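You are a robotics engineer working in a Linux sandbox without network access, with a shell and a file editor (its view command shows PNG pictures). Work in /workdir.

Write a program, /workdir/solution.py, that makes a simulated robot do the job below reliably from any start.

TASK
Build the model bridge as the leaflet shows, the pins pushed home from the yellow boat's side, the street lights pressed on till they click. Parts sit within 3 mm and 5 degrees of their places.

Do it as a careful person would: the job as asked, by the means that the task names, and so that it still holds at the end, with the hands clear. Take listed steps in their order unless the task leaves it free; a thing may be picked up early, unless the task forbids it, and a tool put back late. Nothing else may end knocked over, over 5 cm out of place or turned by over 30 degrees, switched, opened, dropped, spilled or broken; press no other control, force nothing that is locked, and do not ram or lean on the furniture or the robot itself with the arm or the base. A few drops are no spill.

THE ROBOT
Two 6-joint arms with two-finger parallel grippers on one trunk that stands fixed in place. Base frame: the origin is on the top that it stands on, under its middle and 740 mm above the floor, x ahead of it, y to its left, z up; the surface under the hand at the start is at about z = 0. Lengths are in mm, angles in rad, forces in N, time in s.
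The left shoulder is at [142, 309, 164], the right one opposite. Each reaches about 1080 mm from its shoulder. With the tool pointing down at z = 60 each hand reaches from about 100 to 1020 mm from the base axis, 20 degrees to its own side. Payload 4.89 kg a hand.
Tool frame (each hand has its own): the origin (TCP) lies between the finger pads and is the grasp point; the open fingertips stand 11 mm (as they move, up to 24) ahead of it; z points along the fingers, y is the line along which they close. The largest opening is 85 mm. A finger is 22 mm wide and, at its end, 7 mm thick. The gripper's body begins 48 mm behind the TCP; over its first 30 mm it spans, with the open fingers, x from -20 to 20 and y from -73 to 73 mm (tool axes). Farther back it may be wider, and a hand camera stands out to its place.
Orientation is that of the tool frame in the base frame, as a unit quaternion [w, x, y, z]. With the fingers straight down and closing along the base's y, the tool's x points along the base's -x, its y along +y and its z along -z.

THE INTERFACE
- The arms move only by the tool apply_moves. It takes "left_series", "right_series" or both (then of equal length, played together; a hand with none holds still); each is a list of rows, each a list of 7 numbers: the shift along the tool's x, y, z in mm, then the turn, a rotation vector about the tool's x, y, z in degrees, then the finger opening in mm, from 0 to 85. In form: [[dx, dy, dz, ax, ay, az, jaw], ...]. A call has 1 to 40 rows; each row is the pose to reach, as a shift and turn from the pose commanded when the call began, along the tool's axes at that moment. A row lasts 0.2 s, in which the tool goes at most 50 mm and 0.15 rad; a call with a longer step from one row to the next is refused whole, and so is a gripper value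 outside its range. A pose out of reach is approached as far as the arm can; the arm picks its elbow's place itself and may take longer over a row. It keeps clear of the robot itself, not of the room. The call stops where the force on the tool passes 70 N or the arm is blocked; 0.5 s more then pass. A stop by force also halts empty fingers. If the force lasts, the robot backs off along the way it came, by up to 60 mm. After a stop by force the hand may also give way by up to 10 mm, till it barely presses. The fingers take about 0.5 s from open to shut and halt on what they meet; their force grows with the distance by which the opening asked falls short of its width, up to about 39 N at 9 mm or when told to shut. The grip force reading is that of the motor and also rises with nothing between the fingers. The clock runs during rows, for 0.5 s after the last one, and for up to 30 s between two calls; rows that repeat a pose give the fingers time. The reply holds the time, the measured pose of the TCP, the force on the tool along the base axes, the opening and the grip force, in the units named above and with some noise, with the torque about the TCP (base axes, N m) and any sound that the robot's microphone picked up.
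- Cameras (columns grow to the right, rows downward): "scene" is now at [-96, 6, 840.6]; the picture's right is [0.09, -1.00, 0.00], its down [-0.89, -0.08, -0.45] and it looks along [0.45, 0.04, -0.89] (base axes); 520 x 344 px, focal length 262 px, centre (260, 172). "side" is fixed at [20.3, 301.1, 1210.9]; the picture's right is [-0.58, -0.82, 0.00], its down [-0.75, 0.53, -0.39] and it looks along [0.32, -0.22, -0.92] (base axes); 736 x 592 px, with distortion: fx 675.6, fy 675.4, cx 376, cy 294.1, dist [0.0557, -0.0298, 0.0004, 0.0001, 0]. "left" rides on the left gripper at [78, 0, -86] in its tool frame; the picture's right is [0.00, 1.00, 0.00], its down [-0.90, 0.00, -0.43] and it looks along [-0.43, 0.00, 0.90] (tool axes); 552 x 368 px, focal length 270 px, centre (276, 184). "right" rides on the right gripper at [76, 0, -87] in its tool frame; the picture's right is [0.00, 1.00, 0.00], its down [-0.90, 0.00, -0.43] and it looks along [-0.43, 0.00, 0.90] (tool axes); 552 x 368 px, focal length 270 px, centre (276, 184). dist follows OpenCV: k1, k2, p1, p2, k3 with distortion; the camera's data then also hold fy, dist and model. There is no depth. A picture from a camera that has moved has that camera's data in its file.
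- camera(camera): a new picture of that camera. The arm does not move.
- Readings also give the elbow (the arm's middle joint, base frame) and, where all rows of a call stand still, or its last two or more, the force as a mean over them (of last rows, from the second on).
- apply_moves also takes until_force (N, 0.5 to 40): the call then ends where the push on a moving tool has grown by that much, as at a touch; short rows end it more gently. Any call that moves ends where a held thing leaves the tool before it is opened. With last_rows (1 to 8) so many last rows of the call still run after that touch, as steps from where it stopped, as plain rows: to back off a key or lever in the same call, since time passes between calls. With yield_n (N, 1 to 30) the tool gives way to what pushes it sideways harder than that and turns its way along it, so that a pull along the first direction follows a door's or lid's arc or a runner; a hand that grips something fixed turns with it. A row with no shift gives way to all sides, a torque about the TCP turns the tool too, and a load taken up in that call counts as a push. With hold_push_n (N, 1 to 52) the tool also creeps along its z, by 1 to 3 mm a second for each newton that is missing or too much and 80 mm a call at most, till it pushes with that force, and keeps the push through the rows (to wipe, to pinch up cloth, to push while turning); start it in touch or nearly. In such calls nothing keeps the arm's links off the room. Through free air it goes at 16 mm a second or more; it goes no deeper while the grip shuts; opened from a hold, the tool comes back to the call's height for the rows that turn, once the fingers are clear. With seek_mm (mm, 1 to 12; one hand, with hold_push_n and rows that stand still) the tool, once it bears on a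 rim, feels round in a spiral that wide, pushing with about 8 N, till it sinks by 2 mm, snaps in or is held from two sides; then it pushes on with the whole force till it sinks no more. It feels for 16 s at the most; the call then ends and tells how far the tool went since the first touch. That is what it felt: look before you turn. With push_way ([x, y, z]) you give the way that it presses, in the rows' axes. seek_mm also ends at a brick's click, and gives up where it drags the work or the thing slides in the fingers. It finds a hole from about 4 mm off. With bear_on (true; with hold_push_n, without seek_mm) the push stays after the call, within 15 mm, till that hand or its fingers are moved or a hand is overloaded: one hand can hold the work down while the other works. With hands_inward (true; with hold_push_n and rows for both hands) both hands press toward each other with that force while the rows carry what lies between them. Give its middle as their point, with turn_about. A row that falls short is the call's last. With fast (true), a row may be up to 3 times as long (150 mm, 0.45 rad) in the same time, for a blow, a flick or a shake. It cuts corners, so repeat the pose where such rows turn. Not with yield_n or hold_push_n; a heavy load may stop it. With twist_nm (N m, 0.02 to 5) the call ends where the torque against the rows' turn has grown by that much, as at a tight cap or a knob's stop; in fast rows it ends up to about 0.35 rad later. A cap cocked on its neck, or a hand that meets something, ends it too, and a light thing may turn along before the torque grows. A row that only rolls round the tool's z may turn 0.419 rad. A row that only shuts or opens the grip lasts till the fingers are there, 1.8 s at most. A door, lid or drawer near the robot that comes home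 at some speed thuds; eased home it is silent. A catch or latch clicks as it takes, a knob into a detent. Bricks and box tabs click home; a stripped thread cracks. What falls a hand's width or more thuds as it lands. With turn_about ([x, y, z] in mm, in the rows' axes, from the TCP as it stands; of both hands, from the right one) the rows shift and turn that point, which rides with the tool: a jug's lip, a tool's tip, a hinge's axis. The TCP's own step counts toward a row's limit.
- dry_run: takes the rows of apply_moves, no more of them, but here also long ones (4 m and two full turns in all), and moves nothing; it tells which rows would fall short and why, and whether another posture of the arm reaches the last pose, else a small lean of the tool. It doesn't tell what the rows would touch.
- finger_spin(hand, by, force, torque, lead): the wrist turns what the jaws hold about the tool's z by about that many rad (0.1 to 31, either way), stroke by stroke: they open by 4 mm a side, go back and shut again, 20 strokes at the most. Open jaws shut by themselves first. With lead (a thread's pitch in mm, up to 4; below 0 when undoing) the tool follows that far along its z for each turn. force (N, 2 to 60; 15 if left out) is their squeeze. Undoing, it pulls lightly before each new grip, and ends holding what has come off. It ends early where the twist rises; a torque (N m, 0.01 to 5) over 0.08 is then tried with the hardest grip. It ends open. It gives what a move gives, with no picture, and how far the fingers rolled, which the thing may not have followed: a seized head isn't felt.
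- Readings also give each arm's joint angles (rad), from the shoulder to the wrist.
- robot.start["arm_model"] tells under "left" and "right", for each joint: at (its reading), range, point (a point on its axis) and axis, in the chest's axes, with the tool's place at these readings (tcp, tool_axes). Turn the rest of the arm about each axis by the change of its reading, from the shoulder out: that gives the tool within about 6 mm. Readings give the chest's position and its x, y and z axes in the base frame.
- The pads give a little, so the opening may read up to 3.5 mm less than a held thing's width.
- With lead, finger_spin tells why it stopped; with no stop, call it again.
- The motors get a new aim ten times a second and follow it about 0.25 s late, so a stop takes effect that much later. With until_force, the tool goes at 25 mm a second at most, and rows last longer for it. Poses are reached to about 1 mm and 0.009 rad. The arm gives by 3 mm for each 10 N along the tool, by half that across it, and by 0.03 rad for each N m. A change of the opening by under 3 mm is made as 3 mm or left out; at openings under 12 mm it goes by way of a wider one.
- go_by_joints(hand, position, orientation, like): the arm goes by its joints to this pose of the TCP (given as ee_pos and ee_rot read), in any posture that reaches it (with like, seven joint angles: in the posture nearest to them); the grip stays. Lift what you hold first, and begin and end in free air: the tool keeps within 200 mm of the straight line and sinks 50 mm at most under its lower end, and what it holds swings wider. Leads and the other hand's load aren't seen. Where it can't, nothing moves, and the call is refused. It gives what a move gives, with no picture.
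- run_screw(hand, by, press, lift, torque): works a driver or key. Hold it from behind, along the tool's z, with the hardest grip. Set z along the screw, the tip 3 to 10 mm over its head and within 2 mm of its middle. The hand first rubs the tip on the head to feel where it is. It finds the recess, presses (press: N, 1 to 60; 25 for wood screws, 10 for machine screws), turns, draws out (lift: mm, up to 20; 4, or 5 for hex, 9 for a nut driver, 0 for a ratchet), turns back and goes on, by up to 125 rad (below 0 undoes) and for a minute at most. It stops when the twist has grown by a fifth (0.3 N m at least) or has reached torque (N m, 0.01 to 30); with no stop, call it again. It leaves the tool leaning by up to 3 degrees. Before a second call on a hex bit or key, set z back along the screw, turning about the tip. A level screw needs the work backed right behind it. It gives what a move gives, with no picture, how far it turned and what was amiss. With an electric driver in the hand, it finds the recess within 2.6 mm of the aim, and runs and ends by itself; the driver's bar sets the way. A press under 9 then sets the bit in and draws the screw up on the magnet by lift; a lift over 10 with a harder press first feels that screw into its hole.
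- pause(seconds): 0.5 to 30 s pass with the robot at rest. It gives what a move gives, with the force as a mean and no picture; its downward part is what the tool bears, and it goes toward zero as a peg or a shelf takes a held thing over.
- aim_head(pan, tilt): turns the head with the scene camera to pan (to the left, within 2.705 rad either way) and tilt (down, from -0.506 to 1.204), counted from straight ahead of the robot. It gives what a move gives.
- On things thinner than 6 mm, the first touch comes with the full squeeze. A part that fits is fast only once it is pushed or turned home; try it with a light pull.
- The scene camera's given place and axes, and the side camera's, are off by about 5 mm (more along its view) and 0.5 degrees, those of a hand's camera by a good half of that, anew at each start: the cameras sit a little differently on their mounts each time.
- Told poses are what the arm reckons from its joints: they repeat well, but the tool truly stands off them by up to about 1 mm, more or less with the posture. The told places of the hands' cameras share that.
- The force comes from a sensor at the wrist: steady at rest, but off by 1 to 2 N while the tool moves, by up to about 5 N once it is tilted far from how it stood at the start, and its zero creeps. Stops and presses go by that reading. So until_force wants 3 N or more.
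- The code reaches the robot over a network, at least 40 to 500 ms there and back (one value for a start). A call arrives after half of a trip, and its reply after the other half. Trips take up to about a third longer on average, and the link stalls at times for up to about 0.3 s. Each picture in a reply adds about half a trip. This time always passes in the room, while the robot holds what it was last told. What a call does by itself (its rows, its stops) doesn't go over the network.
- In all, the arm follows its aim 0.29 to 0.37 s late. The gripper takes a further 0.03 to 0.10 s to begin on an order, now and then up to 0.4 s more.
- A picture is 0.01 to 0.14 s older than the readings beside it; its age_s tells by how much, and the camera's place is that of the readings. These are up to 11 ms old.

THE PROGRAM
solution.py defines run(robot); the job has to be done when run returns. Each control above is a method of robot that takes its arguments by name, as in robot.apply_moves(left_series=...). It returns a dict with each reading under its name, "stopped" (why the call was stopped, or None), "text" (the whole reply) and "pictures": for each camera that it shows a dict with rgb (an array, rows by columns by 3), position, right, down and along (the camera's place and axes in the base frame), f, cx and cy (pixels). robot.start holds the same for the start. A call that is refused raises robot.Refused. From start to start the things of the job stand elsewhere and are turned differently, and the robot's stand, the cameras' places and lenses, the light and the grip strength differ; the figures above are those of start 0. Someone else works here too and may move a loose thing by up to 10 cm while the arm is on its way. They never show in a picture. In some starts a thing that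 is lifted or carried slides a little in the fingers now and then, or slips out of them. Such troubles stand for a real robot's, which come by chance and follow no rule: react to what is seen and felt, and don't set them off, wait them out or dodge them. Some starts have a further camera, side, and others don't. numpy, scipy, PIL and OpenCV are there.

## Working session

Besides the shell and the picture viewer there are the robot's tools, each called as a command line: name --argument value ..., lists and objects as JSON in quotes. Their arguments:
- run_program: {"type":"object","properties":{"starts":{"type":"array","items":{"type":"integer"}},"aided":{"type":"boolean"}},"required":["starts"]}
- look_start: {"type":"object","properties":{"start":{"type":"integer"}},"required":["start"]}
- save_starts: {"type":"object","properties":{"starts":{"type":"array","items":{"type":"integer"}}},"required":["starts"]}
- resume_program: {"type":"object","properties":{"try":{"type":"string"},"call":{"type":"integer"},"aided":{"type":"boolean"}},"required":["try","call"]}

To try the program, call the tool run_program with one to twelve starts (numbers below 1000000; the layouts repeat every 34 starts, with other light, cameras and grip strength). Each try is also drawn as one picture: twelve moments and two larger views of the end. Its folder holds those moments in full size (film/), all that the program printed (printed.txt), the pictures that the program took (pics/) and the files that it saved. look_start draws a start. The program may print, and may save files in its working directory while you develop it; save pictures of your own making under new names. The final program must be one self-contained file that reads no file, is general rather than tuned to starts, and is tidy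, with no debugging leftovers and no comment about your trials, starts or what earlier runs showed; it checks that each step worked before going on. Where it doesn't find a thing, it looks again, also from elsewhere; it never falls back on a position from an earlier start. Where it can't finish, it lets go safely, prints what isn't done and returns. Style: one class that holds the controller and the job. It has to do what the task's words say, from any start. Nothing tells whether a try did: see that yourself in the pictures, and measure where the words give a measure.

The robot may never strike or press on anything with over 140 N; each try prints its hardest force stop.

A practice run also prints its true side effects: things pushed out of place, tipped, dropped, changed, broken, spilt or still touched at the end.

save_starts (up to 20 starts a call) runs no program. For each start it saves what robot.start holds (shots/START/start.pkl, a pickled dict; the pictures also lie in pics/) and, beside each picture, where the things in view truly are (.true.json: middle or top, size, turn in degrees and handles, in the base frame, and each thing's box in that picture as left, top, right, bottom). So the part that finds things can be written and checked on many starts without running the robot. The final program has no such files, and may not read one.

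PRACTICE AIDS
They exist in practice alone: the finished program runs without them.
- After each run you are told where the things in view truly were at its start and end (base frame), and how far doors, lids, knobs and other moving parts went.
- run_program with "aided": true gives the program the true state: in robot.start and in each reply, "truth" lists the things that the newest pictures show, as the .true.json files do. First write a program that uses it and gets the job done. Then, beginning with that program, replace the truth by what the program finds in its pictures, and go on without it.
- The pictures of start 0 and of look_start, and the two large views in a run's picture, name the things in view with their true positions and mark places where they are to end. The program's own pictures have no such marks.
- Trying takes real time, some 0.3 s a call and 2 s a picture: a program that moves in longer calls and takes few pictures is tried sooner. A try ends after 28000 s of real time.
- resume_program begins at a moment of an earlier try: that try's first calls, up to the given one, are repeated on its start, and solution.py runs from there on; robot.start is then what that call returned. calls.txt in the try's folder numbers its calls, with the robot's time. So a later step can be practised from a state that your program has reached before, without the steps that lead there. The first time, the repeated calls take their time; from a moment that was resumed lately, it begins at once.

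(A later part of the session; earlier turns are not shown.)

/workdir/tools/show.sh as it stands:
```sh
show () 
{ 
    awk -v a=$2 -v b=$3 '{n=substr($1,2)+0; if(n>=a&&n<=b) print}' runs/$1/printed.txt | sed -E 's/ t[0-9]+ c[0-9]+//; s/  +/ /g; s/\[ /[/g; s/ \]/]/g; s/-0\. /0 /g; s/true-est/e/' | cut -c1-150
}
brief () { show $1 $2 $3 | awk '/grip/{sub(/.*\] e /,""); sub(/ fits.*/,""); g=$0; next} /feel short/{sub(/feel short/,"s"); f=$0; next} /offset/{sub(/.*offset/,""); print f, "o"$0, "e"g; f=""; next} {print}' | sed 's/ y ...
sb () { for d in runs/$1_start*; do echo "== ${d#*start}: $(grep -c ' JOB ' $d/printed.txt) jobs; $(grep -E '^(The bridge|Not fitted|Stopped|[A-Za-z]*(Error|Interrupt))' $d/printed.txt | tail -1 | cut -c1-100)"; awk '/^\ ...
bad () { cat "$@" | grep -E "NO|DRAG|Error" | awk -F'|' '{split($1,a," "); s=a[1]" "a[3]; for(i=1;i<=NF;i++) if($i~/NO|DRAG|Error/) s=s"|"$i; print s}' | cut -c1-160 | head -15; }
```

run_program --starts '[15,19,21,22,23,24,26,28,29,30,32,33]' --aided true

```text
start 15: the program ran to its end; ended at 1238 s after 634 calls; force stops 0; side effects: none; picture: runs/022_start15/film.png
truly, at the start (base frame, mm): grey pier middle [111.0, 173.0, 24.0], turned -34.0 degrees; grey pier middle [371.0, 509.0, 24.0], turned 97.0 degrees; black road deck middle [472.0, 42.0, 9.0], turned -92.0 degrees; red truss middle [510.0, 344.0, 52.0], turned -96.0 degrees; red truss middle [463.0, 349.0, 52.0], turned -96.0 degrees; yellow-headed pin middle [530.0, -356.0, 7.0], turned 76.0 degrees; yellow-headed pin middle [183.0, -386.0, 7.0], turned -156.0 degrees; yellow-headed pin middle [581.0, -466.0, 7.0], turned 176.0 degrees; white cross brace middle [653.0, -290.0, 9.0], turned -38.0 degrees; white cross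 brace middle [162.0, -57.0, 9.0], turned -6.0 degrees; white cross brace middle [411.0, -299.0, 9.0], turned -53.0 degrees; black ramp middle [451.0, -146.0, 22.0], turned -90.0 degrees; black ramp middle [539.0, -141.0, 22.0], turned -87.0 degrees; green street light middle [354.0, 357.0, 44.0], turned 61.0 degrees; green street light middle [278.0, 399.0, 44.0], turned 114.0 degrees; green street light middle [290.0, -420.0, 44.0], turned 125.0 degrees
truly, at the end (base frame, mm): grey pier middle [316.0, 110.0, 40.0], turned 90.0 degrees; grey pier middle [317.0, -80.0, 40.0], turned 90.0 degrees; black road deck middle [317.0, 15.0, 51.0], turned -90.0 degrees; red truss middle [287.0, 15.0, 80.0], turned 91.0 degrees; red truss middle [346.0, 15.0, 80.0], turned 90.0 degrees; yellow-headed pin middle [309.0, 15.0, 51.0], turned -90.0 degrees; yellow-headed pin middle [309.0, 61.0, 51.0], turned 90.0 degrees; yellow-headed pin middle [310.0, -31.0, 51.0], turned -90.0 degrees; white cross brace middle [316.0, 83.0, 123.0], turned -90.0 degrees; white cross brace middle [317.0, -53.0, 123.0], turned -90.0 degrees; white cross brace middle [317.0, 15.0, 123.0], turned -90.0 degrees; black ramp middle [317.0, -146.0, 38.0], turned -90.0 degrees; black ramp middle [316.0, 176.0, 38.0], turned 90.0 degrees; green street light middle [373.0, 188.0, 60.0], turned 177.0 degrees; green street light middle [259.0, 187.0, 60.0], turned -142.0 degrees; green street light middle [261.0, -157.0, 60.0], turned 39.0 degrees

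start 19: the program ran to its end; ended at 1216 s after 582 calls; force stops 0; side effects: none; picture: runs/022_start19/film.png
truly, at the start (base frame, mm): grey pier middle [660.0, 389.0, 24.0], turned 79.0 degrees; grey pier middle [195.0, 450.0, 24.0], turned -2.0 degrees; black road deck middle [479.0, 131.0, 9.0], turned -89.0 degrees; red truss middle [481.0, 426.0, 52.0], turned -95.0 degrees; red truss middle [433.0, 430.0, 52.0], turned -95.0 degrees; yellow-headed pin middle [464.0, -320.0, 7.0], turned -167.0 degrees; yellow-headed pin middle [527.0, -210.0, 7.0], turned -173.0 degrees; yellow-headed pin middle [417.0, -170.0, 7.0], turned 58.0 degrees; white cross brace middle [458.0, -43.0, 9.0], turned 156.0 degrees; white cross brace middle [579.0, -398.0, 9.0], turned 79.0 degrees; white cross brace middle [111.0, -93.0, 9.0], turned 44.0 degrees; black ramp middle [533.0, -50.0, 22.0], turned -88.0 degrees; black ramp middle [615.0, -285.0, 22.0], turned -21.0 degrees; green street light middle [200.0, 553.0, 44.0], turned 79.0 degrees; green street light middle [306.0, 581.0, 44.0], turned 61.0 degrees; green street light middle [293.0, -317.0, 44.0], turned 105.0 degrees
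truly, at the end (base frame, mm): grey pier middle [314.0, 210.0, 40.0], turned -90.0 degrees; grey pier middle [315.0, 20.0, 40.0], turned -90.0 degrees; black road deck middle [315.0, 115.0, 51.0], turned -90.0 degrees; red truss middle [285.0, 115.0, 80.0], turned 90.0 degrees; red truss middle [344.0, 115.0, 80.0], turned 90.0 degrees; yellow-headed pin middle [307.0, 115.0, 51.0], turned -90.0 degrees; yellow-headed pin middle [307.0, 69.0, 51.0], turned -90.0 degrees; yellow-headed pin middle [307.0, 161.0, 51.0], turned -90.0 degrees; white cross brace middle [315.0, 47.0, 123.0], turned 90.0 degrees; white cross brace middle [314.0, 183.0, 123.0], turned 90.0 degrees; white cross brace middle [315.0, 115.0, 123.0], turned -90.0 degrees; black ramp middle [315.0, -46.0, 38.0], turned -90.0 degrees; black ramp middle [314.0, 276.0, 38.0], turned 90.0 degrees; green street light middle [257.0, 287.0, 60.0], turned 135.0 degrees; green street light middle [371.0, 287.0, 60.0], turned 178.0 degrees; green street light middle [258.0, -57.0, 60.0], turned -8.0 degrees

start 21: the program ran to its end; ended at 1182 s after 605 calls; force stops 0; side effects: none; picture: runs/022_start21/film.png
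truly, at the start (base frame, mm): grey pier middle [164.0, 327.0, 24.0], turned 9.0 degrees; grey pier middle [270.0, 429.0, 24.0], turned 2.0 degrees; black road deck middle [479.0, 132.0, 9.0], turned -95.0 degrees; red truss middle [512.0, 461.0, 52.0], turned -85.0 degrees; red truss middle [464.0, 457.0, 52.0], turned -85.0 degrees; yellow-headed pin middle [427.0, -233.0, 7.0], turned 71.0 degrees; yellow-headed pin middle [127.0, -186.0, 7.0], turned 16.0 degrees; yellow-headed pin middle [146.0, 108.0, 7.0], turned 52.0 degrees; white cross brace middle [522.0, -236.0, 9.0], turned 169.0 degrees; white cross brace middle [629.0, -213.0, 9.0], turned 31.0 degrees; white cross brace middle [643.0, -336.0, 9.0], turned -173.0 degrees; black ramp middle [455.0, -60.0, 22.0], turned -86.0 degrees; black ramp middle [538.0, -75.0, 22.0], turned -84.0 degrees; green street light middle [384.0, 490.0, 44.0], turned 51.0 degrees; green street light middle [326.0, 501.0, 44.0], turned 113.0 degrees; green street light middle [392.0, -323.0, 44.0], turned 117.0 degrees
truly, at the end (base frame, mm): grey pier middle [315.0, 209.0, 40.0], turned -90.0 degrees; grey pier middle [316.0, 20.0, 40.0], turned -90.0 degrees; black road deck middle [316.0, 114.0, 51.0], turned -90.0 degrees; red truss middle [286.0, 114.0, 80.0], turned 90.0 degrees; red truss middle [345.0, 114.0, 80.0], turned 90.0 degrees; yellow-headed pin middle [308.0, 68.0, 51.0], turned -90.0 degrees; yellow-headed pin middle [308.0, 160.0, 51.0], turned -90.0 degrees; yellow-headed pin middle [308.0, 114.0, 51.0], turned -90.0 degrees; white cross brace middle [316.0, 46.0, 123.0], turned 90.0 degrees; white cross brace middle [315.0, 114.0, 123.0], turned 90.0 degrees; white cross brace middle [315.0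, 182.0, 123.0], turned -90.0 degrees; black ramp middle [316.0, -47.0, 38.0], turned -90.0 degrees; black ramp middle [315.0, 275.0, 38.0], turned 90.0 degrees; green street light middle [372.0, 287.0, 60.0], turned 168.0 degrees; green street light middle [258.0, 287.0, 60.0], turned 174.0 degrees; green street light middle [372.0, -57.0, 60.0], turned 34.0 degrees

start 22: the program ran to its end; ended at 971 s after 348 calls; force stops 0; side effects: none; picture: runs/022_start22/film.png
truly, at the start (base frame, mm): grey pier middle [86.0, 278.0, 24.0], turned 169.0 degrees; grey pier middle [199.0, 222.0, 24.0], turned 39.0 degrees; black road deck middle [548.0, 13.0, 9.0], turned -89.0 degrees; red truss middle [481.0, 190.0, 52.0], turned -88.0 degrees; red truss middle [433.0, 188.0, 52.0], turned -88.0 degrees; yellow-headed pin middle [141.0, -179.0, 7.0], turned 42.0 degrees; yellow-headed pin middle [80.0, -288.0, 7.0], turned 46.0 degrees; yellow-headed pin middle [527.0, -280.0, 7.0], turned 36.0 degrees; white cross brace middle [410.0, -589.0, 9.0], turned 68.0 degrees; white cross brace middle [417.0, -442.0, 9.0], turned 168.0 degrees; white cross brace middle [568.0, -566.0, 9.0], turned 10.0 degrees; black ramp middle [629.0, -403.0, 22.0], turned 14.0 degrees; black ramp middle [467.0, -107.0, 22.0], turned 88.0 degrees; green street light middle [258.0, 363.0, 44.0], turned 110.0 degrees; green street light middle [286.0, 305.0, 44.0], turned 122.0 degrees; green street light middle [466.0, -469.0, 44.0], turned 90.0 degrees
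truly, at the end (base frame, mm): grey pier middle [315.0, -180.0, 40.0], turned 90.0 degrees; grey pier middle [315.0, 10.0, 40.0], turned 90.0 degrees; black road deck middle [548.0, 13.0, 9.0], turned -89.0 degrees; red truss middle [481.0, 190.0, 52.0], turned -88.0 degrees; red truss middle [433.0, 188.0, 52.0], turned -88.0 degrees; yellow-headed pin middle [141.0, -179.0, 7.0], turned 42.0 degrees; yellow-headed pin middle [80.0, -288.0, 7.0], turned 46.0 degrees; yellow-headed pin middle [527.0, -280.0, 7.0], turned 36.0 degrees; white cross brace middle [410.0, -589.0, 9.0], turned 68.0 degrees; white cross brace middle [417.0, -442.0, 9.0], turned 168.0 degrees; white cross brace middle [568.0, -566.0, 9.0], turned 10.0 degrees; black ramp middle [629.0, -403.0, 22.0], turned 14.0 degrees; black ramp middle [467.0, -107.0, 22.0], turned 88.0 degrees; green street light middle [258.0, 363.0, 44.0], turned 110.0 degrees; green street light middle [286.0, 305.0, 44.0], turned 122.0 degrees; green street light middle [466.0, -469.0, 44.0], turned 90.0 degrees

start 23: the program ran to its end; ended at 1095 s after 580 calls; force stops 0; side effects: none; picture: runs/022_start23/film.png
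truly, at the start (base frame, mm): grey pier middle [267.0, 432.0, 24.0], turned 158.0 degrees; grey pier middle [145.0, 606.0, 24.0], turned 132.0 degrees; black road deck middle [439.0, 175.0, 9.0], turned -92.0 degrees; red truss middle [502.0, 446.0, 52.0], turned -73.0 degrees; red truss middle [456.0, 432.0, 52.0], turned -73.0 degrees; yellow-headed pin middle [465.0, -345.0, 7.0], turned -62.0 degrees; yellow-headed pin middle [345.0, -374.0, 7.0], turned -10.0 degrees; yellow-headed pin middle [177.0, -262.0, 7.0], turned 162.0 degrees; white cross brace middle [539.0, -182.0, 9.0], turned -132.0 degrees; white cross brace middle [647.0, -238.0, 9.0], turned -119.0 degrees; white cross brace middle [114.0, -98.0, 9.0], turned 64.0 degrees; black ramp middle [485.0, -27.0, 22.0], turned -47.0 degrees; black ramp middle [535.0, 130.0, 22.0], turned -81.0 degrees; green street light middle [228.0, 536.0, 44.0], turned 127.0 degrees; green street light middle [356.0, 500.0, 44.0], turned 122.0 degrees; green street light middle [464.0, -207.0, 44.0], turned 105.0 degrees
truly, at the end (base frame, mm): grey pier middle [317.0, 210.0, 40.0], turned -90.0 degrees; grey pier middle [317.0, 20.0, 40.0], turned 90.0 degrees; black road deck middle [317.0, 115.0, 51.0], turned -90.0 degrees; red truss middle [287.0, 115.0, 80.0], turned 90.0 degrees; red truss middle [347.0, 115.0, 80.0], turned 90.0 degrees; yellow-headed pin middle [310.0, 115.0, 51.0], turned -90.0 degrees; yellow-headed pin middle [309.0, 161.0, 51.0], turned -90.0 degrees; yellow-headed pin middle [310.0, 69.0, 51.0], turned -90.0 degrees; white cross brace middle [317.0, 115.0, 123.0], turned -90.0 degrees; white cross brace middle [316.0, 183.0, 123.0], turned -90.0 degrees; white cross brace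 middle [317.0, 47.0, 123.0], turned -90.0 degrees; black ramp middle [317.0, -46.0, 38.0], turned -90.0 degrees; black ramp middle [316.0, 276.0, 38.0], turned 90.0 degrees; green street light middle [259.0, 287.0, 60.0], turned 169.0 degrees; green street light middle [373.0, 287.0, 60.0], turned -138.0 degrees; green street light middle [374.0, -57.0, 60.0], turned 6.0 degrees

start 24: the program ran to its end; ended at 1349 s after 642 calls; force stops 0; side effects: none; picture: runs/022_start24/film.png
truly, at the start (base frame, mm): grey pier middle [566.0, 442.0, 24.0], turned -30.0 degrees; grey pier middle [212.0, 449.0, 24.0], turned -63.0 degrees; black road deck middle [484.0, 135.0, 9.0], turned -111.0 degrees; red truss middle [459.0, 504.0, 52.0], turned -93.0 degrees; red truss middle [411.0, 506.0, 52.0], turned -93.0 degrees; yellow-headed pin middle [354.0, -154.0, 13.0], turned -98.0 degrees; yellow-headed pin middle [101.0, -249.0, 7.0], turned 124.0 degrees; yellow-headed pin middle [289.0, -364.0, 7.0], turned -44.0 degrees; white cross brace middle [571.0, -345.0, 9.0], turned 174.0 degrees; white cross brace middle [669.0, -181.0, 9.0], turned 80.0 degrees; white cross brace middle [180.0, -153.0, 9.0], turned -132.0 degrees; black ramp middle [497.0, -61.0, 22.0], turned 70.0 degrees; black ramp middle [476.0, -190.0, 22.0], turned -166.0 degrees; green street light middle [308.0, 512.0, 44.0], turned 90.0 degrees; green street light middle [330.0, 561.0, 44.0], turned 94.0 degrees; green street light middle [407.0, -353.0, 44.0], turned 51.0 degrees
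truly, at the end (base frame, mm): grey pier middle [316.0, 209.0, 40.0], turned -90.0 degrees; grey pier middle [315.0, 19.0, 40.0], turned 90.0 degrees; black road deck middle [316.0, 114.0, 51.0], turned 90.0 degrees; red truss middle [286.0, 114.0, 80.0], turned 90.0 degrees; red truss middle [345.0, 114.0, 80.0], turned 90.0 degrees; yellow-headed pin middle [308.0, 114.0, 51.0], turned -90.0 degrees; yellow-headed pin middle [308.0, 68.0, 51.0], turned -90.0 degrees; yellow-headed pin middle [308.0, 160.0, 51.0], turned -90.0 degrees; white cross brace middle [315.0, 114.0, 123.0], turned -90.0 degrees; white cross brace middle [316.0, 182.0, 123.0], turned 90.0 degrees; white cross brace middle [315.0, 47.0, 123.0], turned -90.0 degrees; black ramp middle [316.0, 275.0, 38.0], turned 90.0 degrees; black ramp middle [315.0, -47.0, 38.0], turned -90.0 degrees; green street light middle [259.0, 287.0, 60.0], turned 160.0 degrees; green street light middle [373.0, 287.0, 60.0], turned 172.0 degrees; green street light middle [258.0, -57.0, 60.0], turned -174.0 degrees

start 26: the program ran to its end; ended at 1258 s after 579 calls; force stops 0; side effects: none; picture: runs/022_start26/film.png
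truly, at the start (base frame, mm): grey pier middle [349.0, 420.0, 24.0], turned -65.0 degrees; grey pier middle [200.0, 425.0, 24.0], turned -169.0 degrees; black road deck middle [477.0, 143.0, 9.0], turned -108.0 degrees; red truss middle [503.0, 492.0, 52.0], turned -74.0 degrees; red truss middle [457.0, 479.0, 52.0], turned -74.0 degrees; yellow-headed pin middle [134.0, -211.0, 7.0], turned 164.0 degrees; yellow-headed pin middle [208.0, -385.0, 7.0], turned 150.0 degrees; yellow-headed pin middle [372.0, -405.0, 7.0], turned 169.0 degrees; white cross brace middle [305.0, -389.0, 9.0], turned -1.0 degrees; white cross brace middle [588.0, -343.0, 9.0], turned -174.0 degrees; white cross brace middle [462.0, -226.0, 9.0], turned -23.0 degrees; black ramp middle [464.0, -112.0, 22.0], turned 179.0 degrees; black ramp middle [607.0, -161.0, 22.0], turned 51.0 degrees; green street light middle [234.0, 513.0, 44.0], turned 122.0 degrees; green street light middle [318.0, 518.0, 44.0], turned 80.0 degrees; green street light middle [429.0, -337.0, 44.0], turned 95.0 degrees
truly, at the end (base frame, mm): grey pier middle [316.0, 210.0, 40.0], turned -90.0 degrees; grey pier middle [316.0, 20.0, 40.0], turned 90.0 degrees; black road deck middle [316.0, 115.0, 51.0], turned 90.0 degrees; red truss middle [286.0, 115.0, 80.0], turned 90.0 degrees; red truss middle [346.0, 115.0, 80.0], turned 90.0 degrees; yellow-headed pin middle [309.0, 69.0, 51.0], turned -90.0 degrees; yellow-headed pin middle [309.0, 115.0, 51.0], turned -90.0 degrees; yellow-headed pin middle [309.0, 161.0, 51.0], turned -90.0 degrees; white cross brace middle [316.0, 183.0, 123.0], turned 90.0 degrees; white cross brace middle [316.0, 115.0, 123.0], turned -90.0 degrees; white cross brace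 middle [316.0, 47.0, 123.0], turned -90.0 degrees; black ramp middle [316.0, -46.0, 38.0], turned -90.0 degrees; black ramp middle [316.0, 276.0, 38.0], turned 90.0 degrees; green street light middle [258.0, 287.0, 60.0], turned -176.0 degrees; green street light middle [372.0, 287.0, 60.0], turned -148.0 degrees; green street light middle [373.0, -57.0, 60.0], turned 167.0 degrees

start 28: the program ran to its end; ended at 1496 s after 763 calls; force stops 0; side effects: none; picture: runs/022_start28/film.png
truly, at the start (base frame, mm): grey pier middle [159.0, 305.0, 24.0], turned -98.0 degrees; grey pier middle [198.0, 528.0, 24.0], turned 36.0 degrees; black road deck middle [464.0, 194.0, 9.0], turned 89.0 degrees; red truss middle [533.0, 448.0, 52.0], turned -85.0 degrees; red truss middle [485.0, 445.0, 52.0], turned -85.0 degrees; yellow-headed pin middle [187.0, -141.0, 7.0], turned -81.0 degrees; yellow-headed pin middle [177.0, -267.0, 7.0], turned -12.0 degrees; yellow-headed pin middle [479.0, -370.0, 7.0], turned 139.0 degrees; white cross brace middle [407.0, -213.0, 9.0], turned -155.0 degrees; white cross brace middle [434.0, -15.0, 9.0], turned 4.0 degrees; white cross brace middle [658.0, -264.0, 9.0], turned 106.0 degrees; black ramp middle [545.0, -195.0, 22.0], turned -70.0 degrees; black ramp middle [514.0, -28.0, 22.0], turned 131.0 degrees; green street light middle [359.0, 517.0, 44.0], turned 95.0 degrees; green street light middle [413.0, -318.0, 44.0], turned 99.0 degrees; green street light middle [459.0, -251.0, 44.0], turned 96.0 degrees
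truly, at the end (base frame, mm): grey pier middle [316.0, 20.0, 40.0], turned 90.0 degrees; grey pier middle [316.0, 210.0, 40.0], turned -90.0 degrees; black road deck middle [316.0, 115.0, 51.0], turned 90.0 degrees; red truss middle [286.0, 115.0, 80.0], turned 90.0 degrees; red truss middle [346.0, 115.0, 80.0], turned 90.0 degrees; yellow-headed pin middle [309.0, 69.0, 51.0], turned -90.0 degrees; yellow-headed pin middle [309.0, 161.0, 51.0], turned -90.0 degrees; yellow-headed pin middle [309.0, 115.0, 51.0], turned -90.0 degrees; white cross brace middle [316.0, 48.0, 123.0], turned -90.0 degrees; white cross brace middle [316.0, 115.0, 123.0], turned 90.0 degrees; white cross brace middle [316.0, 183.0, 123.0], turned 90.0 degrees; black ramp middle [316.0, -46.0, 38.0], turned -90.0 degrees; black ramp middle [316.0, 277.0, 38.0], turned 90.0 degrees; green street light middle [259.0, 287.0, 60.0], turned 143.0 degrees; green street light middle [373.0, 287.0, 60.0], turned -167.0 degrees; green street light middle [259.0, -57.0, 60.0], turned -144.0 degrees

start 29: the program ran to its end; ended at 1139 s after 604 calls; force stops 0; side effects: none; picture: runs/022_start29/film.png
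truly, at the start (base frame, mm): grey pier middle [227.0, 300.0, 24.0], turned 144.0 degrees; grey pier middle [586.0, 350.0, 24.0], turned -28.0 degrees; black road deck middle [494.0, 68.0, 9.0], turned -113.0 degrees; red truss middle [483.0, 369.0, 52.0], turned -86.0 degrees; red truss middle [436.0, 366.0, 52.0], turned -86.0 degrees; yellow-headed pin middle [326.0, -301.0, 13.0], turned -80.0 degrees; yellow-headed pin middle [505.0, -270.0, 7.0], turned -116.0 degrees; yellow-headed pin middle [155.0, -236.0, 7.0], turned 67.0 degrees; white cross brace middle [263.0, -438.0, 9.0], turned 4.0 degrees; white cross brace middle [625.0, -304.0, 9.0], turned -132.0 degrees; white cross brace middle [416.0, -502.0, 9.0], turned 151.0 degrees; black ramp middle [452.0, -140.0, 22.0], turned 84.0 degrees; black ramp middle [541.0, -173.0, 22.0], turned -83.0 degrees; green street light middle [301.0, 423.0, 44.0], turned 78.0 degrees; green street light middle [245.0, 437.0, 44.0], turned 108.0 degrees; green street light middle [438.0, -342.0, 44.0], turned 70.0 degrees
truly, at the end (base frame, mm): grey pier middle [316.0, -80.0, 40.0], turned 90.0 degrees; grey pier middle [316.0, 110.0, 40.0], turned -90.0 degrees; black road deck middle [316.0, 15.0, 51.0], turned -90.0 degrees; red truss middle [286.0, 15.0, 80.0], turned 90.0 degrees; red truss middle [346.0, 15.0, 80.0], turned 90.0 degrees; yellow-headed pin middle [309.0, 60.0, 51.0], turned -90.0 degrees; yellow-headed pin middle [309.0, -31.0, 51.0], turned -90.0 degrees; yellow-headed pin middle [309.0, 15.0, 51.0], turned -90.0 degrees; white cross brace middle [316.0, 82.0, 123.0], turned 90.0 degrees; white cross brace middle [316.0, -53.0, 123.0], turned -90.0 degrees; white cross brace middle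 [316.0, 15.0, 123.0], turned -90.0 degrees; black ramp middle [316.0, -147.0, 38.0], turned -90.0 degrees; black ramp middle [315.0, 176.0, 38.0], turned 90.0 degrees; green street light middle [258.0, 187.0, 60.0], turned 159.0 degrees; green street light middle [372.0, 187.0, 60.0], turned -165.0 degrees; green street light middle [373.0, -157.0, 60.0], turned -44.0 degrees

start 30: the program ran to its end; ended at 1317 s after 622 calls; force stops 0; side effects: none; picture: runs/022_start30/film.png
truly, at the start (base frame, mm): grey pier middle [204.0, 401.0, 24.0], turned -157.0 degrees; grey pier middle [60.0, 162.0, 24.0], turned 52.0 degrees; black road deck middle [485.0, 79.0, 9.0], turned -111.0 degrees; red truss middle [462.0, 421.0, 52.0], turned -96.0 degrees; red truss middle [415.0, 427.0, 52.0], turned -96.0 degrees; yellow-headed pin middle [151.0, -61.0, 7.0], turned 43.0 degrees; yellow-headed pin middle [132.0, -303.0, 7.0], turned -167.0 degrees; yellow-headed pin middle [478.0, -291.0, 7.0], turned 4.0 degrees; white cross brace middle [312.0, -419.0, 9.0], turned -60.0 degrees; white cross brace middle [640.0, -337.0, 9.0], turned 137.0 degrees; white cross brace middle [557.0, -219.0, 9.0], turned -123.0 degrees; black ramp middle [444.0, -121.0, 22.0], turned -97.0 degrees; black ramp middle [526.0, -118.0, 22.0], turned -89.0 degrees; green street light middle [268.0, 394.0, 44.0], turned 72.0 degrees; green street light middle [247.0, 493.0, 44.0], turned 69.0 degrees; green street light middle [390.0, -276.0, 44.0], turned 118.0 degrees
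truly, at the end (base frame, mm): grey pier middle [316.0, -30.0, 40.0], turned -90.0 degrees; grey pier middle [316.0, 160.0, 40.0], turned 90.0 degrees; black road deck middle [316.0, 65.0, 51.0], turned -90.0 degrees; red truss middle [286.0, 65.0, 80.0], turned 90.0 degrees; red truss middle [346.0, 65.0, 80.0], turned 90.0 degrees; yellow-headed pin middle [308.0, 111.0, 51.0], turned -90.0 degrees; yellow-headed pin middle [308.0, 65.0, 51.0], turned -90.0 degrees; yellow-headed pin middle [308.0, 18.0, 51.0], turned -90.0 degrees; white cross brace middle [316.0, 65.0, 123.0], turned -90.0 degrees; white cross brace middle [316.0, 133.0, 123.0], turned 90.0 degrees; white cross brace middle [316.0, -3.0, 123.0], turned -90.0 degrees; black ramp middle [316.0, -97.0, 38.0], turned -90.0 degrees; black ramp middle [315.0, 226.0, 38.0], turned 90.0 degrees; green street light middle [258.0, 237.0, 60.0], turned 172.0 degrees; green street light middle [372.0, 237.0, 60.0], turned 166.0 degrees; green street light middle [372.0, -107.0, 60.0], turned 29.0 degrees

start 32: the program ran to its end; ended at 1016 s after 555 calls; force stops 0; side effects: none; picture: runs/022_start32/film.png
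truly, at the start (base frame, mm): grey pier middle [167.0, 330.0, 24.0], turned -39.0 degrees; grey pier middle [357.0, 494.0, 24.0], turned 94.0 degrees; black road deck middle [491.0, 69.0, 9.0], turned 116.0 degrees; red truss middle [524.0, 347.0, 52.0], turned -80.0 degrees; red truss middle [477.0, 338.0, 52.0], turned -80.0 degrees; yellow-headed pin middle [101.0, -98.0, 7.0], turned -35.0 degrees; yellow-headed pin middle [567.0, -283.0, 7.0], turned -149.0 degrees; yellow-headed pin middle [440.0, -300.0, 7.0], turned 89.0 degrees; white cross brace middle [437.0, -247.0, 9.0], turned -63.0 degrees; white cross brace middle [413.0, -355.0, 9.0], turned -79.0 degrees; black ramp middle [180.0, 105.0, 22.0], turned -104.0 degrees; black ramp middle [513.0, -119.0, 22.0], turned -43.0 degrees; green street light middle [265.0, 380.0, 44.0], turned 74.0 degrees; green street light middle [247.0, 330.0, 44.0], turned 99.0 degrees; green street light middle [449.0, -460.0, 44.0], turned 107.0 degrees; green street light middle [398.0, -438.0, 44.0], turned 66.0 degrees
truly, at the end (base frame, mm): grey pier middle [315.0, -80.0, 40.0], turned -90.0 degrees; grey pier middle [315.0, 110.0, 40.0], turned 90.0 degrees; black road deck middle [316.0, 15.0, 51.0], turned 90.0 degrees; red truss middle [285.0, 15.0, 80.0], turned -90.0 degrees; red truss middle [345.0, 15.0, 80.0], turned -90.0 degrees; yellow-headed pin middle [308.0, -31.0, 51.0], turned -90.0 degrees; yellow-headed pin middle [308.0, 15.0, 51.0], turned -90.0 degrees; yellow-headed pin middle [308.0, 61.0, 51.0], turned -90.0 degrees; white cross brace middle [315.0, -53.0, 123.0], turned -90.0 degrees; white cross brace middle [315.0, 15.0, 123.0], turned -90.0 degrees; white cross brace middle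 [315.0, 83.0, 123.0], turned -90.0 degrees; black ramp middle [315.0, 176.0, 38.0], turned 90.0 degrees; black ramp middle [315.0, -146.0, 38.0], turned -90.0 degrees; green street light middle [372.0, 187.0, 60.0], turned -168.0 degrees; green street light middle [258.0, 187.0, 60.0], turned -169.0 degrees; green street light middle [258.0, -157.0, 60.0], turned 36.0 degrees

start 33: the program ran to its end; ended at 1210 s after 656 calls; force stops 0; side effects: none; picture: runs/022_start33/film.png
truly, at the start (base frame, mm): grey pier middle [342.0, 312.0, 24.0], turned -141.0 degrees; grey pier middle [174.0, 254.0, 24.0], turned 89.0 degrees; black road deck middle [485.0, 44.0, 9.0], turned -86.0 degrees; red truss middle [482.0, 339.0, 52.0], turned -78.0 degrees; red truss middle [435.0, 329.0, 52.0], turned -78.0 degrees; yellow-headed pin middle [149.0, -215.0, 7.0], turned -96.0 degrees; yellow-headed pin middle [182.0, -328.0, 7.0], turned 107.0 degrees; yellow-headed pin middle [535.0, -403.0, 7.0], turned 107.0 degrees; white cross brace middle [437.0, -263.0, 9.0], turned -102.0 degrees; white cross brace middle [516.0, -314.0, 9.0], turned -179.0 degrees; white cross brace middle [578.0, -289.0, 9.0], turned 144.0 degrees; black ramp middle [443.0, -142.0, 22.0], turned -88.0 degrees; black ramp middle [515.0, -176.0, 22.0], turned -89.0 degrees; green street light middle [175.0, 336.0, 44.0], turned 103.0 degrees; green street light middle [232.0, 408.0, 44.0], turned 72.0 degrees; green street light middle [375.0, -461.0, 44.0], turned 112.0 degrees
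truly, at the end (base frame, mm): grey pier middle [318.0, 110.0, 40.0], turned -90.0 degrees; grey pier middle [318.0, -80.0, 40.0], turned 90.0 degrees; black road deck middle [318.0, 15.0, 51.0], turned -90.0 degrees; red truss middle [289.0, 15.0, 80.0], turned -90.0 degrees; red truss middle [348.0, 15.0, 80.0], turned -90.0 degrees; yellow-headed pin middle [311.0, -31.0, 51.0], turned -90.0 degrees; yellow-headed pin middle [311.0, 61.0, 51.0], turned -90.0 degrees; yellow-headed pin middle [311.0, 15.0, 51.0], turned -90.0 degrees; white cross brace middle [319.0, -53.0, 123.0], turned -90.0 degrees; white cross brace middle [318.0, 82.0, 123.0], turned 90.0 degrees; white cross brace middle [318.0, 15.0, 123.0], turned 90.0 degrees; black ramp middle [317.0, 177.0, 38.0], turned 90.0 degrees; black ramp middle [318.0, -147.0, 38.0], turned -90.0 degrees; green street light middle [374.0, 187.0, 60.0], turned 164.0 degrees; green street light middle [260.0, 187.0, 60.0], turned 151.0 degrees; green street light middle [261.0, -157.0, 60.0], turned 47.0 degrees
```

```bash
cd /workdir; source tools/show.sh; sb 022
```

```text
== 15: 21 jobs; The bridge is built.
   [242 the fingers did not get hold of the pin.
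   [264 the fingers did not get hold of the pin.
   [326 moved
== 19: 17 jobs; The bridge is built.
   [486 sits False street
   [561 sits False street
== 21: 18 jobs; The bridge is built.
   ! 63 ["left hand out of rea(row 7: the arm would meet the robot's body; short by 4.0 mm and 0.0 rad)"]
   63 the left arm did not get where it was sent.
== 22: 3 jobs; Not fitted: 1 x deck, 2 x truss, 3 x pin, 3 x brace, 2 x ramp, 4 x street light.
   [112 moved
   [213 no deck was found that can be fitted.
   [253 no deck was found that can be fitted.
   [299 no deck was found that can be fitted.
   [345 no deck was found that can be fitted.
== 23: 17 jobs; The bridge is built.
== 24: 19 jobs; The bridge is built.
   ! 231 ["right hand out of r15 (row 15: the arm would meet the robot's body; short by 4.0 mm and 0.0 rad)"]
   231 the right arm did not get where it was sent.
   [312 the fingers did not get hold of the brace.
== 26: 18 jobs; The bridge is built.
== 28: 23 jobs; The bridge is built.
   [88 moved
   132 the deck slipped out of the fingers.
   279 the pin slipped out of the fingers.
   342 the pin slipped out of the fingers.
== 29: 17 jobs; The bridge is built.
== 30: 18 jobs; The bridge is built.
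   391 the ramp slipped out of the fingers.
== 32: 17 jobs; The bridge is built.
== 33: 20 jobs; The bridge is built.
   [380 moved
   486 the street light slipped out of the fingers.
```

```bash
cd /workdir; ls; wc -l src/*; cat tools/show.sh; cat tools/ed.py; cat mk.py
```

```text
cal0.pkl
mk.py
pics
runs
scenery.pkl
shots
solution.py
src
start0
tools
v
   179 src/a_geometry.py
   255 src/b_shapes.py
   305 src/c_arm.py
   151 src/d_sight.py
   331 src/e_find.py
   509 src/f_job.py
   104 src/z_dev.py
  1834 total
show () 
{ 
    awk -v a=$2 -v b=$3 '{n=substr($1,2)+0; if(n>=a&&n<=b) print}' runs/$1/printed.txt | sed -E 's/ t[0-9]+ c[0-9]+//; s/  +/ /g; s/\[ /[/g; s/ \]/]/g; s/-0\. /0 /g; s/true-est/e/' | cut -c1-150
}
brief () { show $1 $2 $3 | awk '/grip/{sub(/.*\] e /,""); sub(/ fits.*/,""); g=$0; next} /feel short/{sub(/feel short/,"s"); f=$0; next} /offset/{sub(/.*offset/,""); print f, "o"$0, "e"g; f=""; next} {print}' | sed 's/ yaw / y/; s/ tilt / t/'; }
sb () { for d in runs/$1_start*; do echo "== ${d#*start}: $(grep -c ' JOB ' $d/printed.txt) jobs; $(grep -E '^(The bridge|Not fitted|Stopped|[A-Za-z]*(Error|Interrupt))' $d/printed.txt | tail -1 | cut -c1-100)"; awk '/^\[/{n=$1} /^   !/{n=$2} /^Setback/{printf "   %s%s\n", n, substr($0,9,60)} /sits False/{printf "   %s sits False %s\n", n, $6} /picked False/{printf "   %s moved\n", n} /out of reach|thud|force/{if($1=="!") print substr($0,1,30) substr($0,75,90)}' $d/printed.txt; done; }
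bad () { cat "$@" | grep -E "NO|DRAG|Error" | awk -F'|' '{split($1,a," "); s=a[1]" "a[3]; for(i=1;i<=NF;i++) if($i~/NO|DRAG|Error/) s=s"|"$i; print s}' | cut -c1-160 | head -15; }
import glob
def ed(old,new):
    F=[f for f in sorted(glob.glob('/workdir/src/*.py')) if old in open(f).read()]
    assert len(F)==1 and open(F[0]).read().count(old)==1,(F,old)
    s=open(F[0]).read(); open(F[0],'w').write(s.replace(old,new))
def put(new,name=None):
    """replace a whole def (method or function) by name"""
    import re
    new=new.strip('\n')+'\n' if new else ''; name=name or re.search(r'def (\w+)',new).group(1); n=0
    for f in sorted(glob.glob('/workdir/src/[a-y]_*.py')):
        s=open(f).read(); m=re.search(r'^(?: *@.*\n)?( *)def '+name+r'\(.*\n(?:(?:\n*\1 .*\n))*',s,re.M)
        if m: open(f,'w').write(s[:m.start()]+new+s[m.end()+(not new):]); n+=1
    assert n==1,(name,n)
# python mk.py final | dev [stop=N] [resume=runs/xxx:call]
import sys,glob,pickle,base64
src=''.join(open(f).read() for f in sorted(glob.glob('/workdir/src/[a-y]_*.py')))
if sys.argv[1]!='final':
    d=open('/workdir/src/z_dev.py').read(); o=dict(a.split('=') for a in sys.argv[2:])
    if 'stop' in o: d=d.replace('STOP_AFTER = None','STOP_AFTER = '+o['stop'])
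    if 'resume' in o:
        run,n=o['resume'].split(':'); st=pickle.load(open(run+'/log.pkl','rb'))['marks'][int(n)]
        d=d.replace('RESUME = None','RESUME = '+repr(base64.b64encode(pickle.dumps(st))))
    src+=d
    if 'extra' in o: src+=open(o['extra']).read()
compile(src,'solution.py','exec'); open('/workdir/solution.py','w').write(src); print(src.count('\n'),'lines')
```

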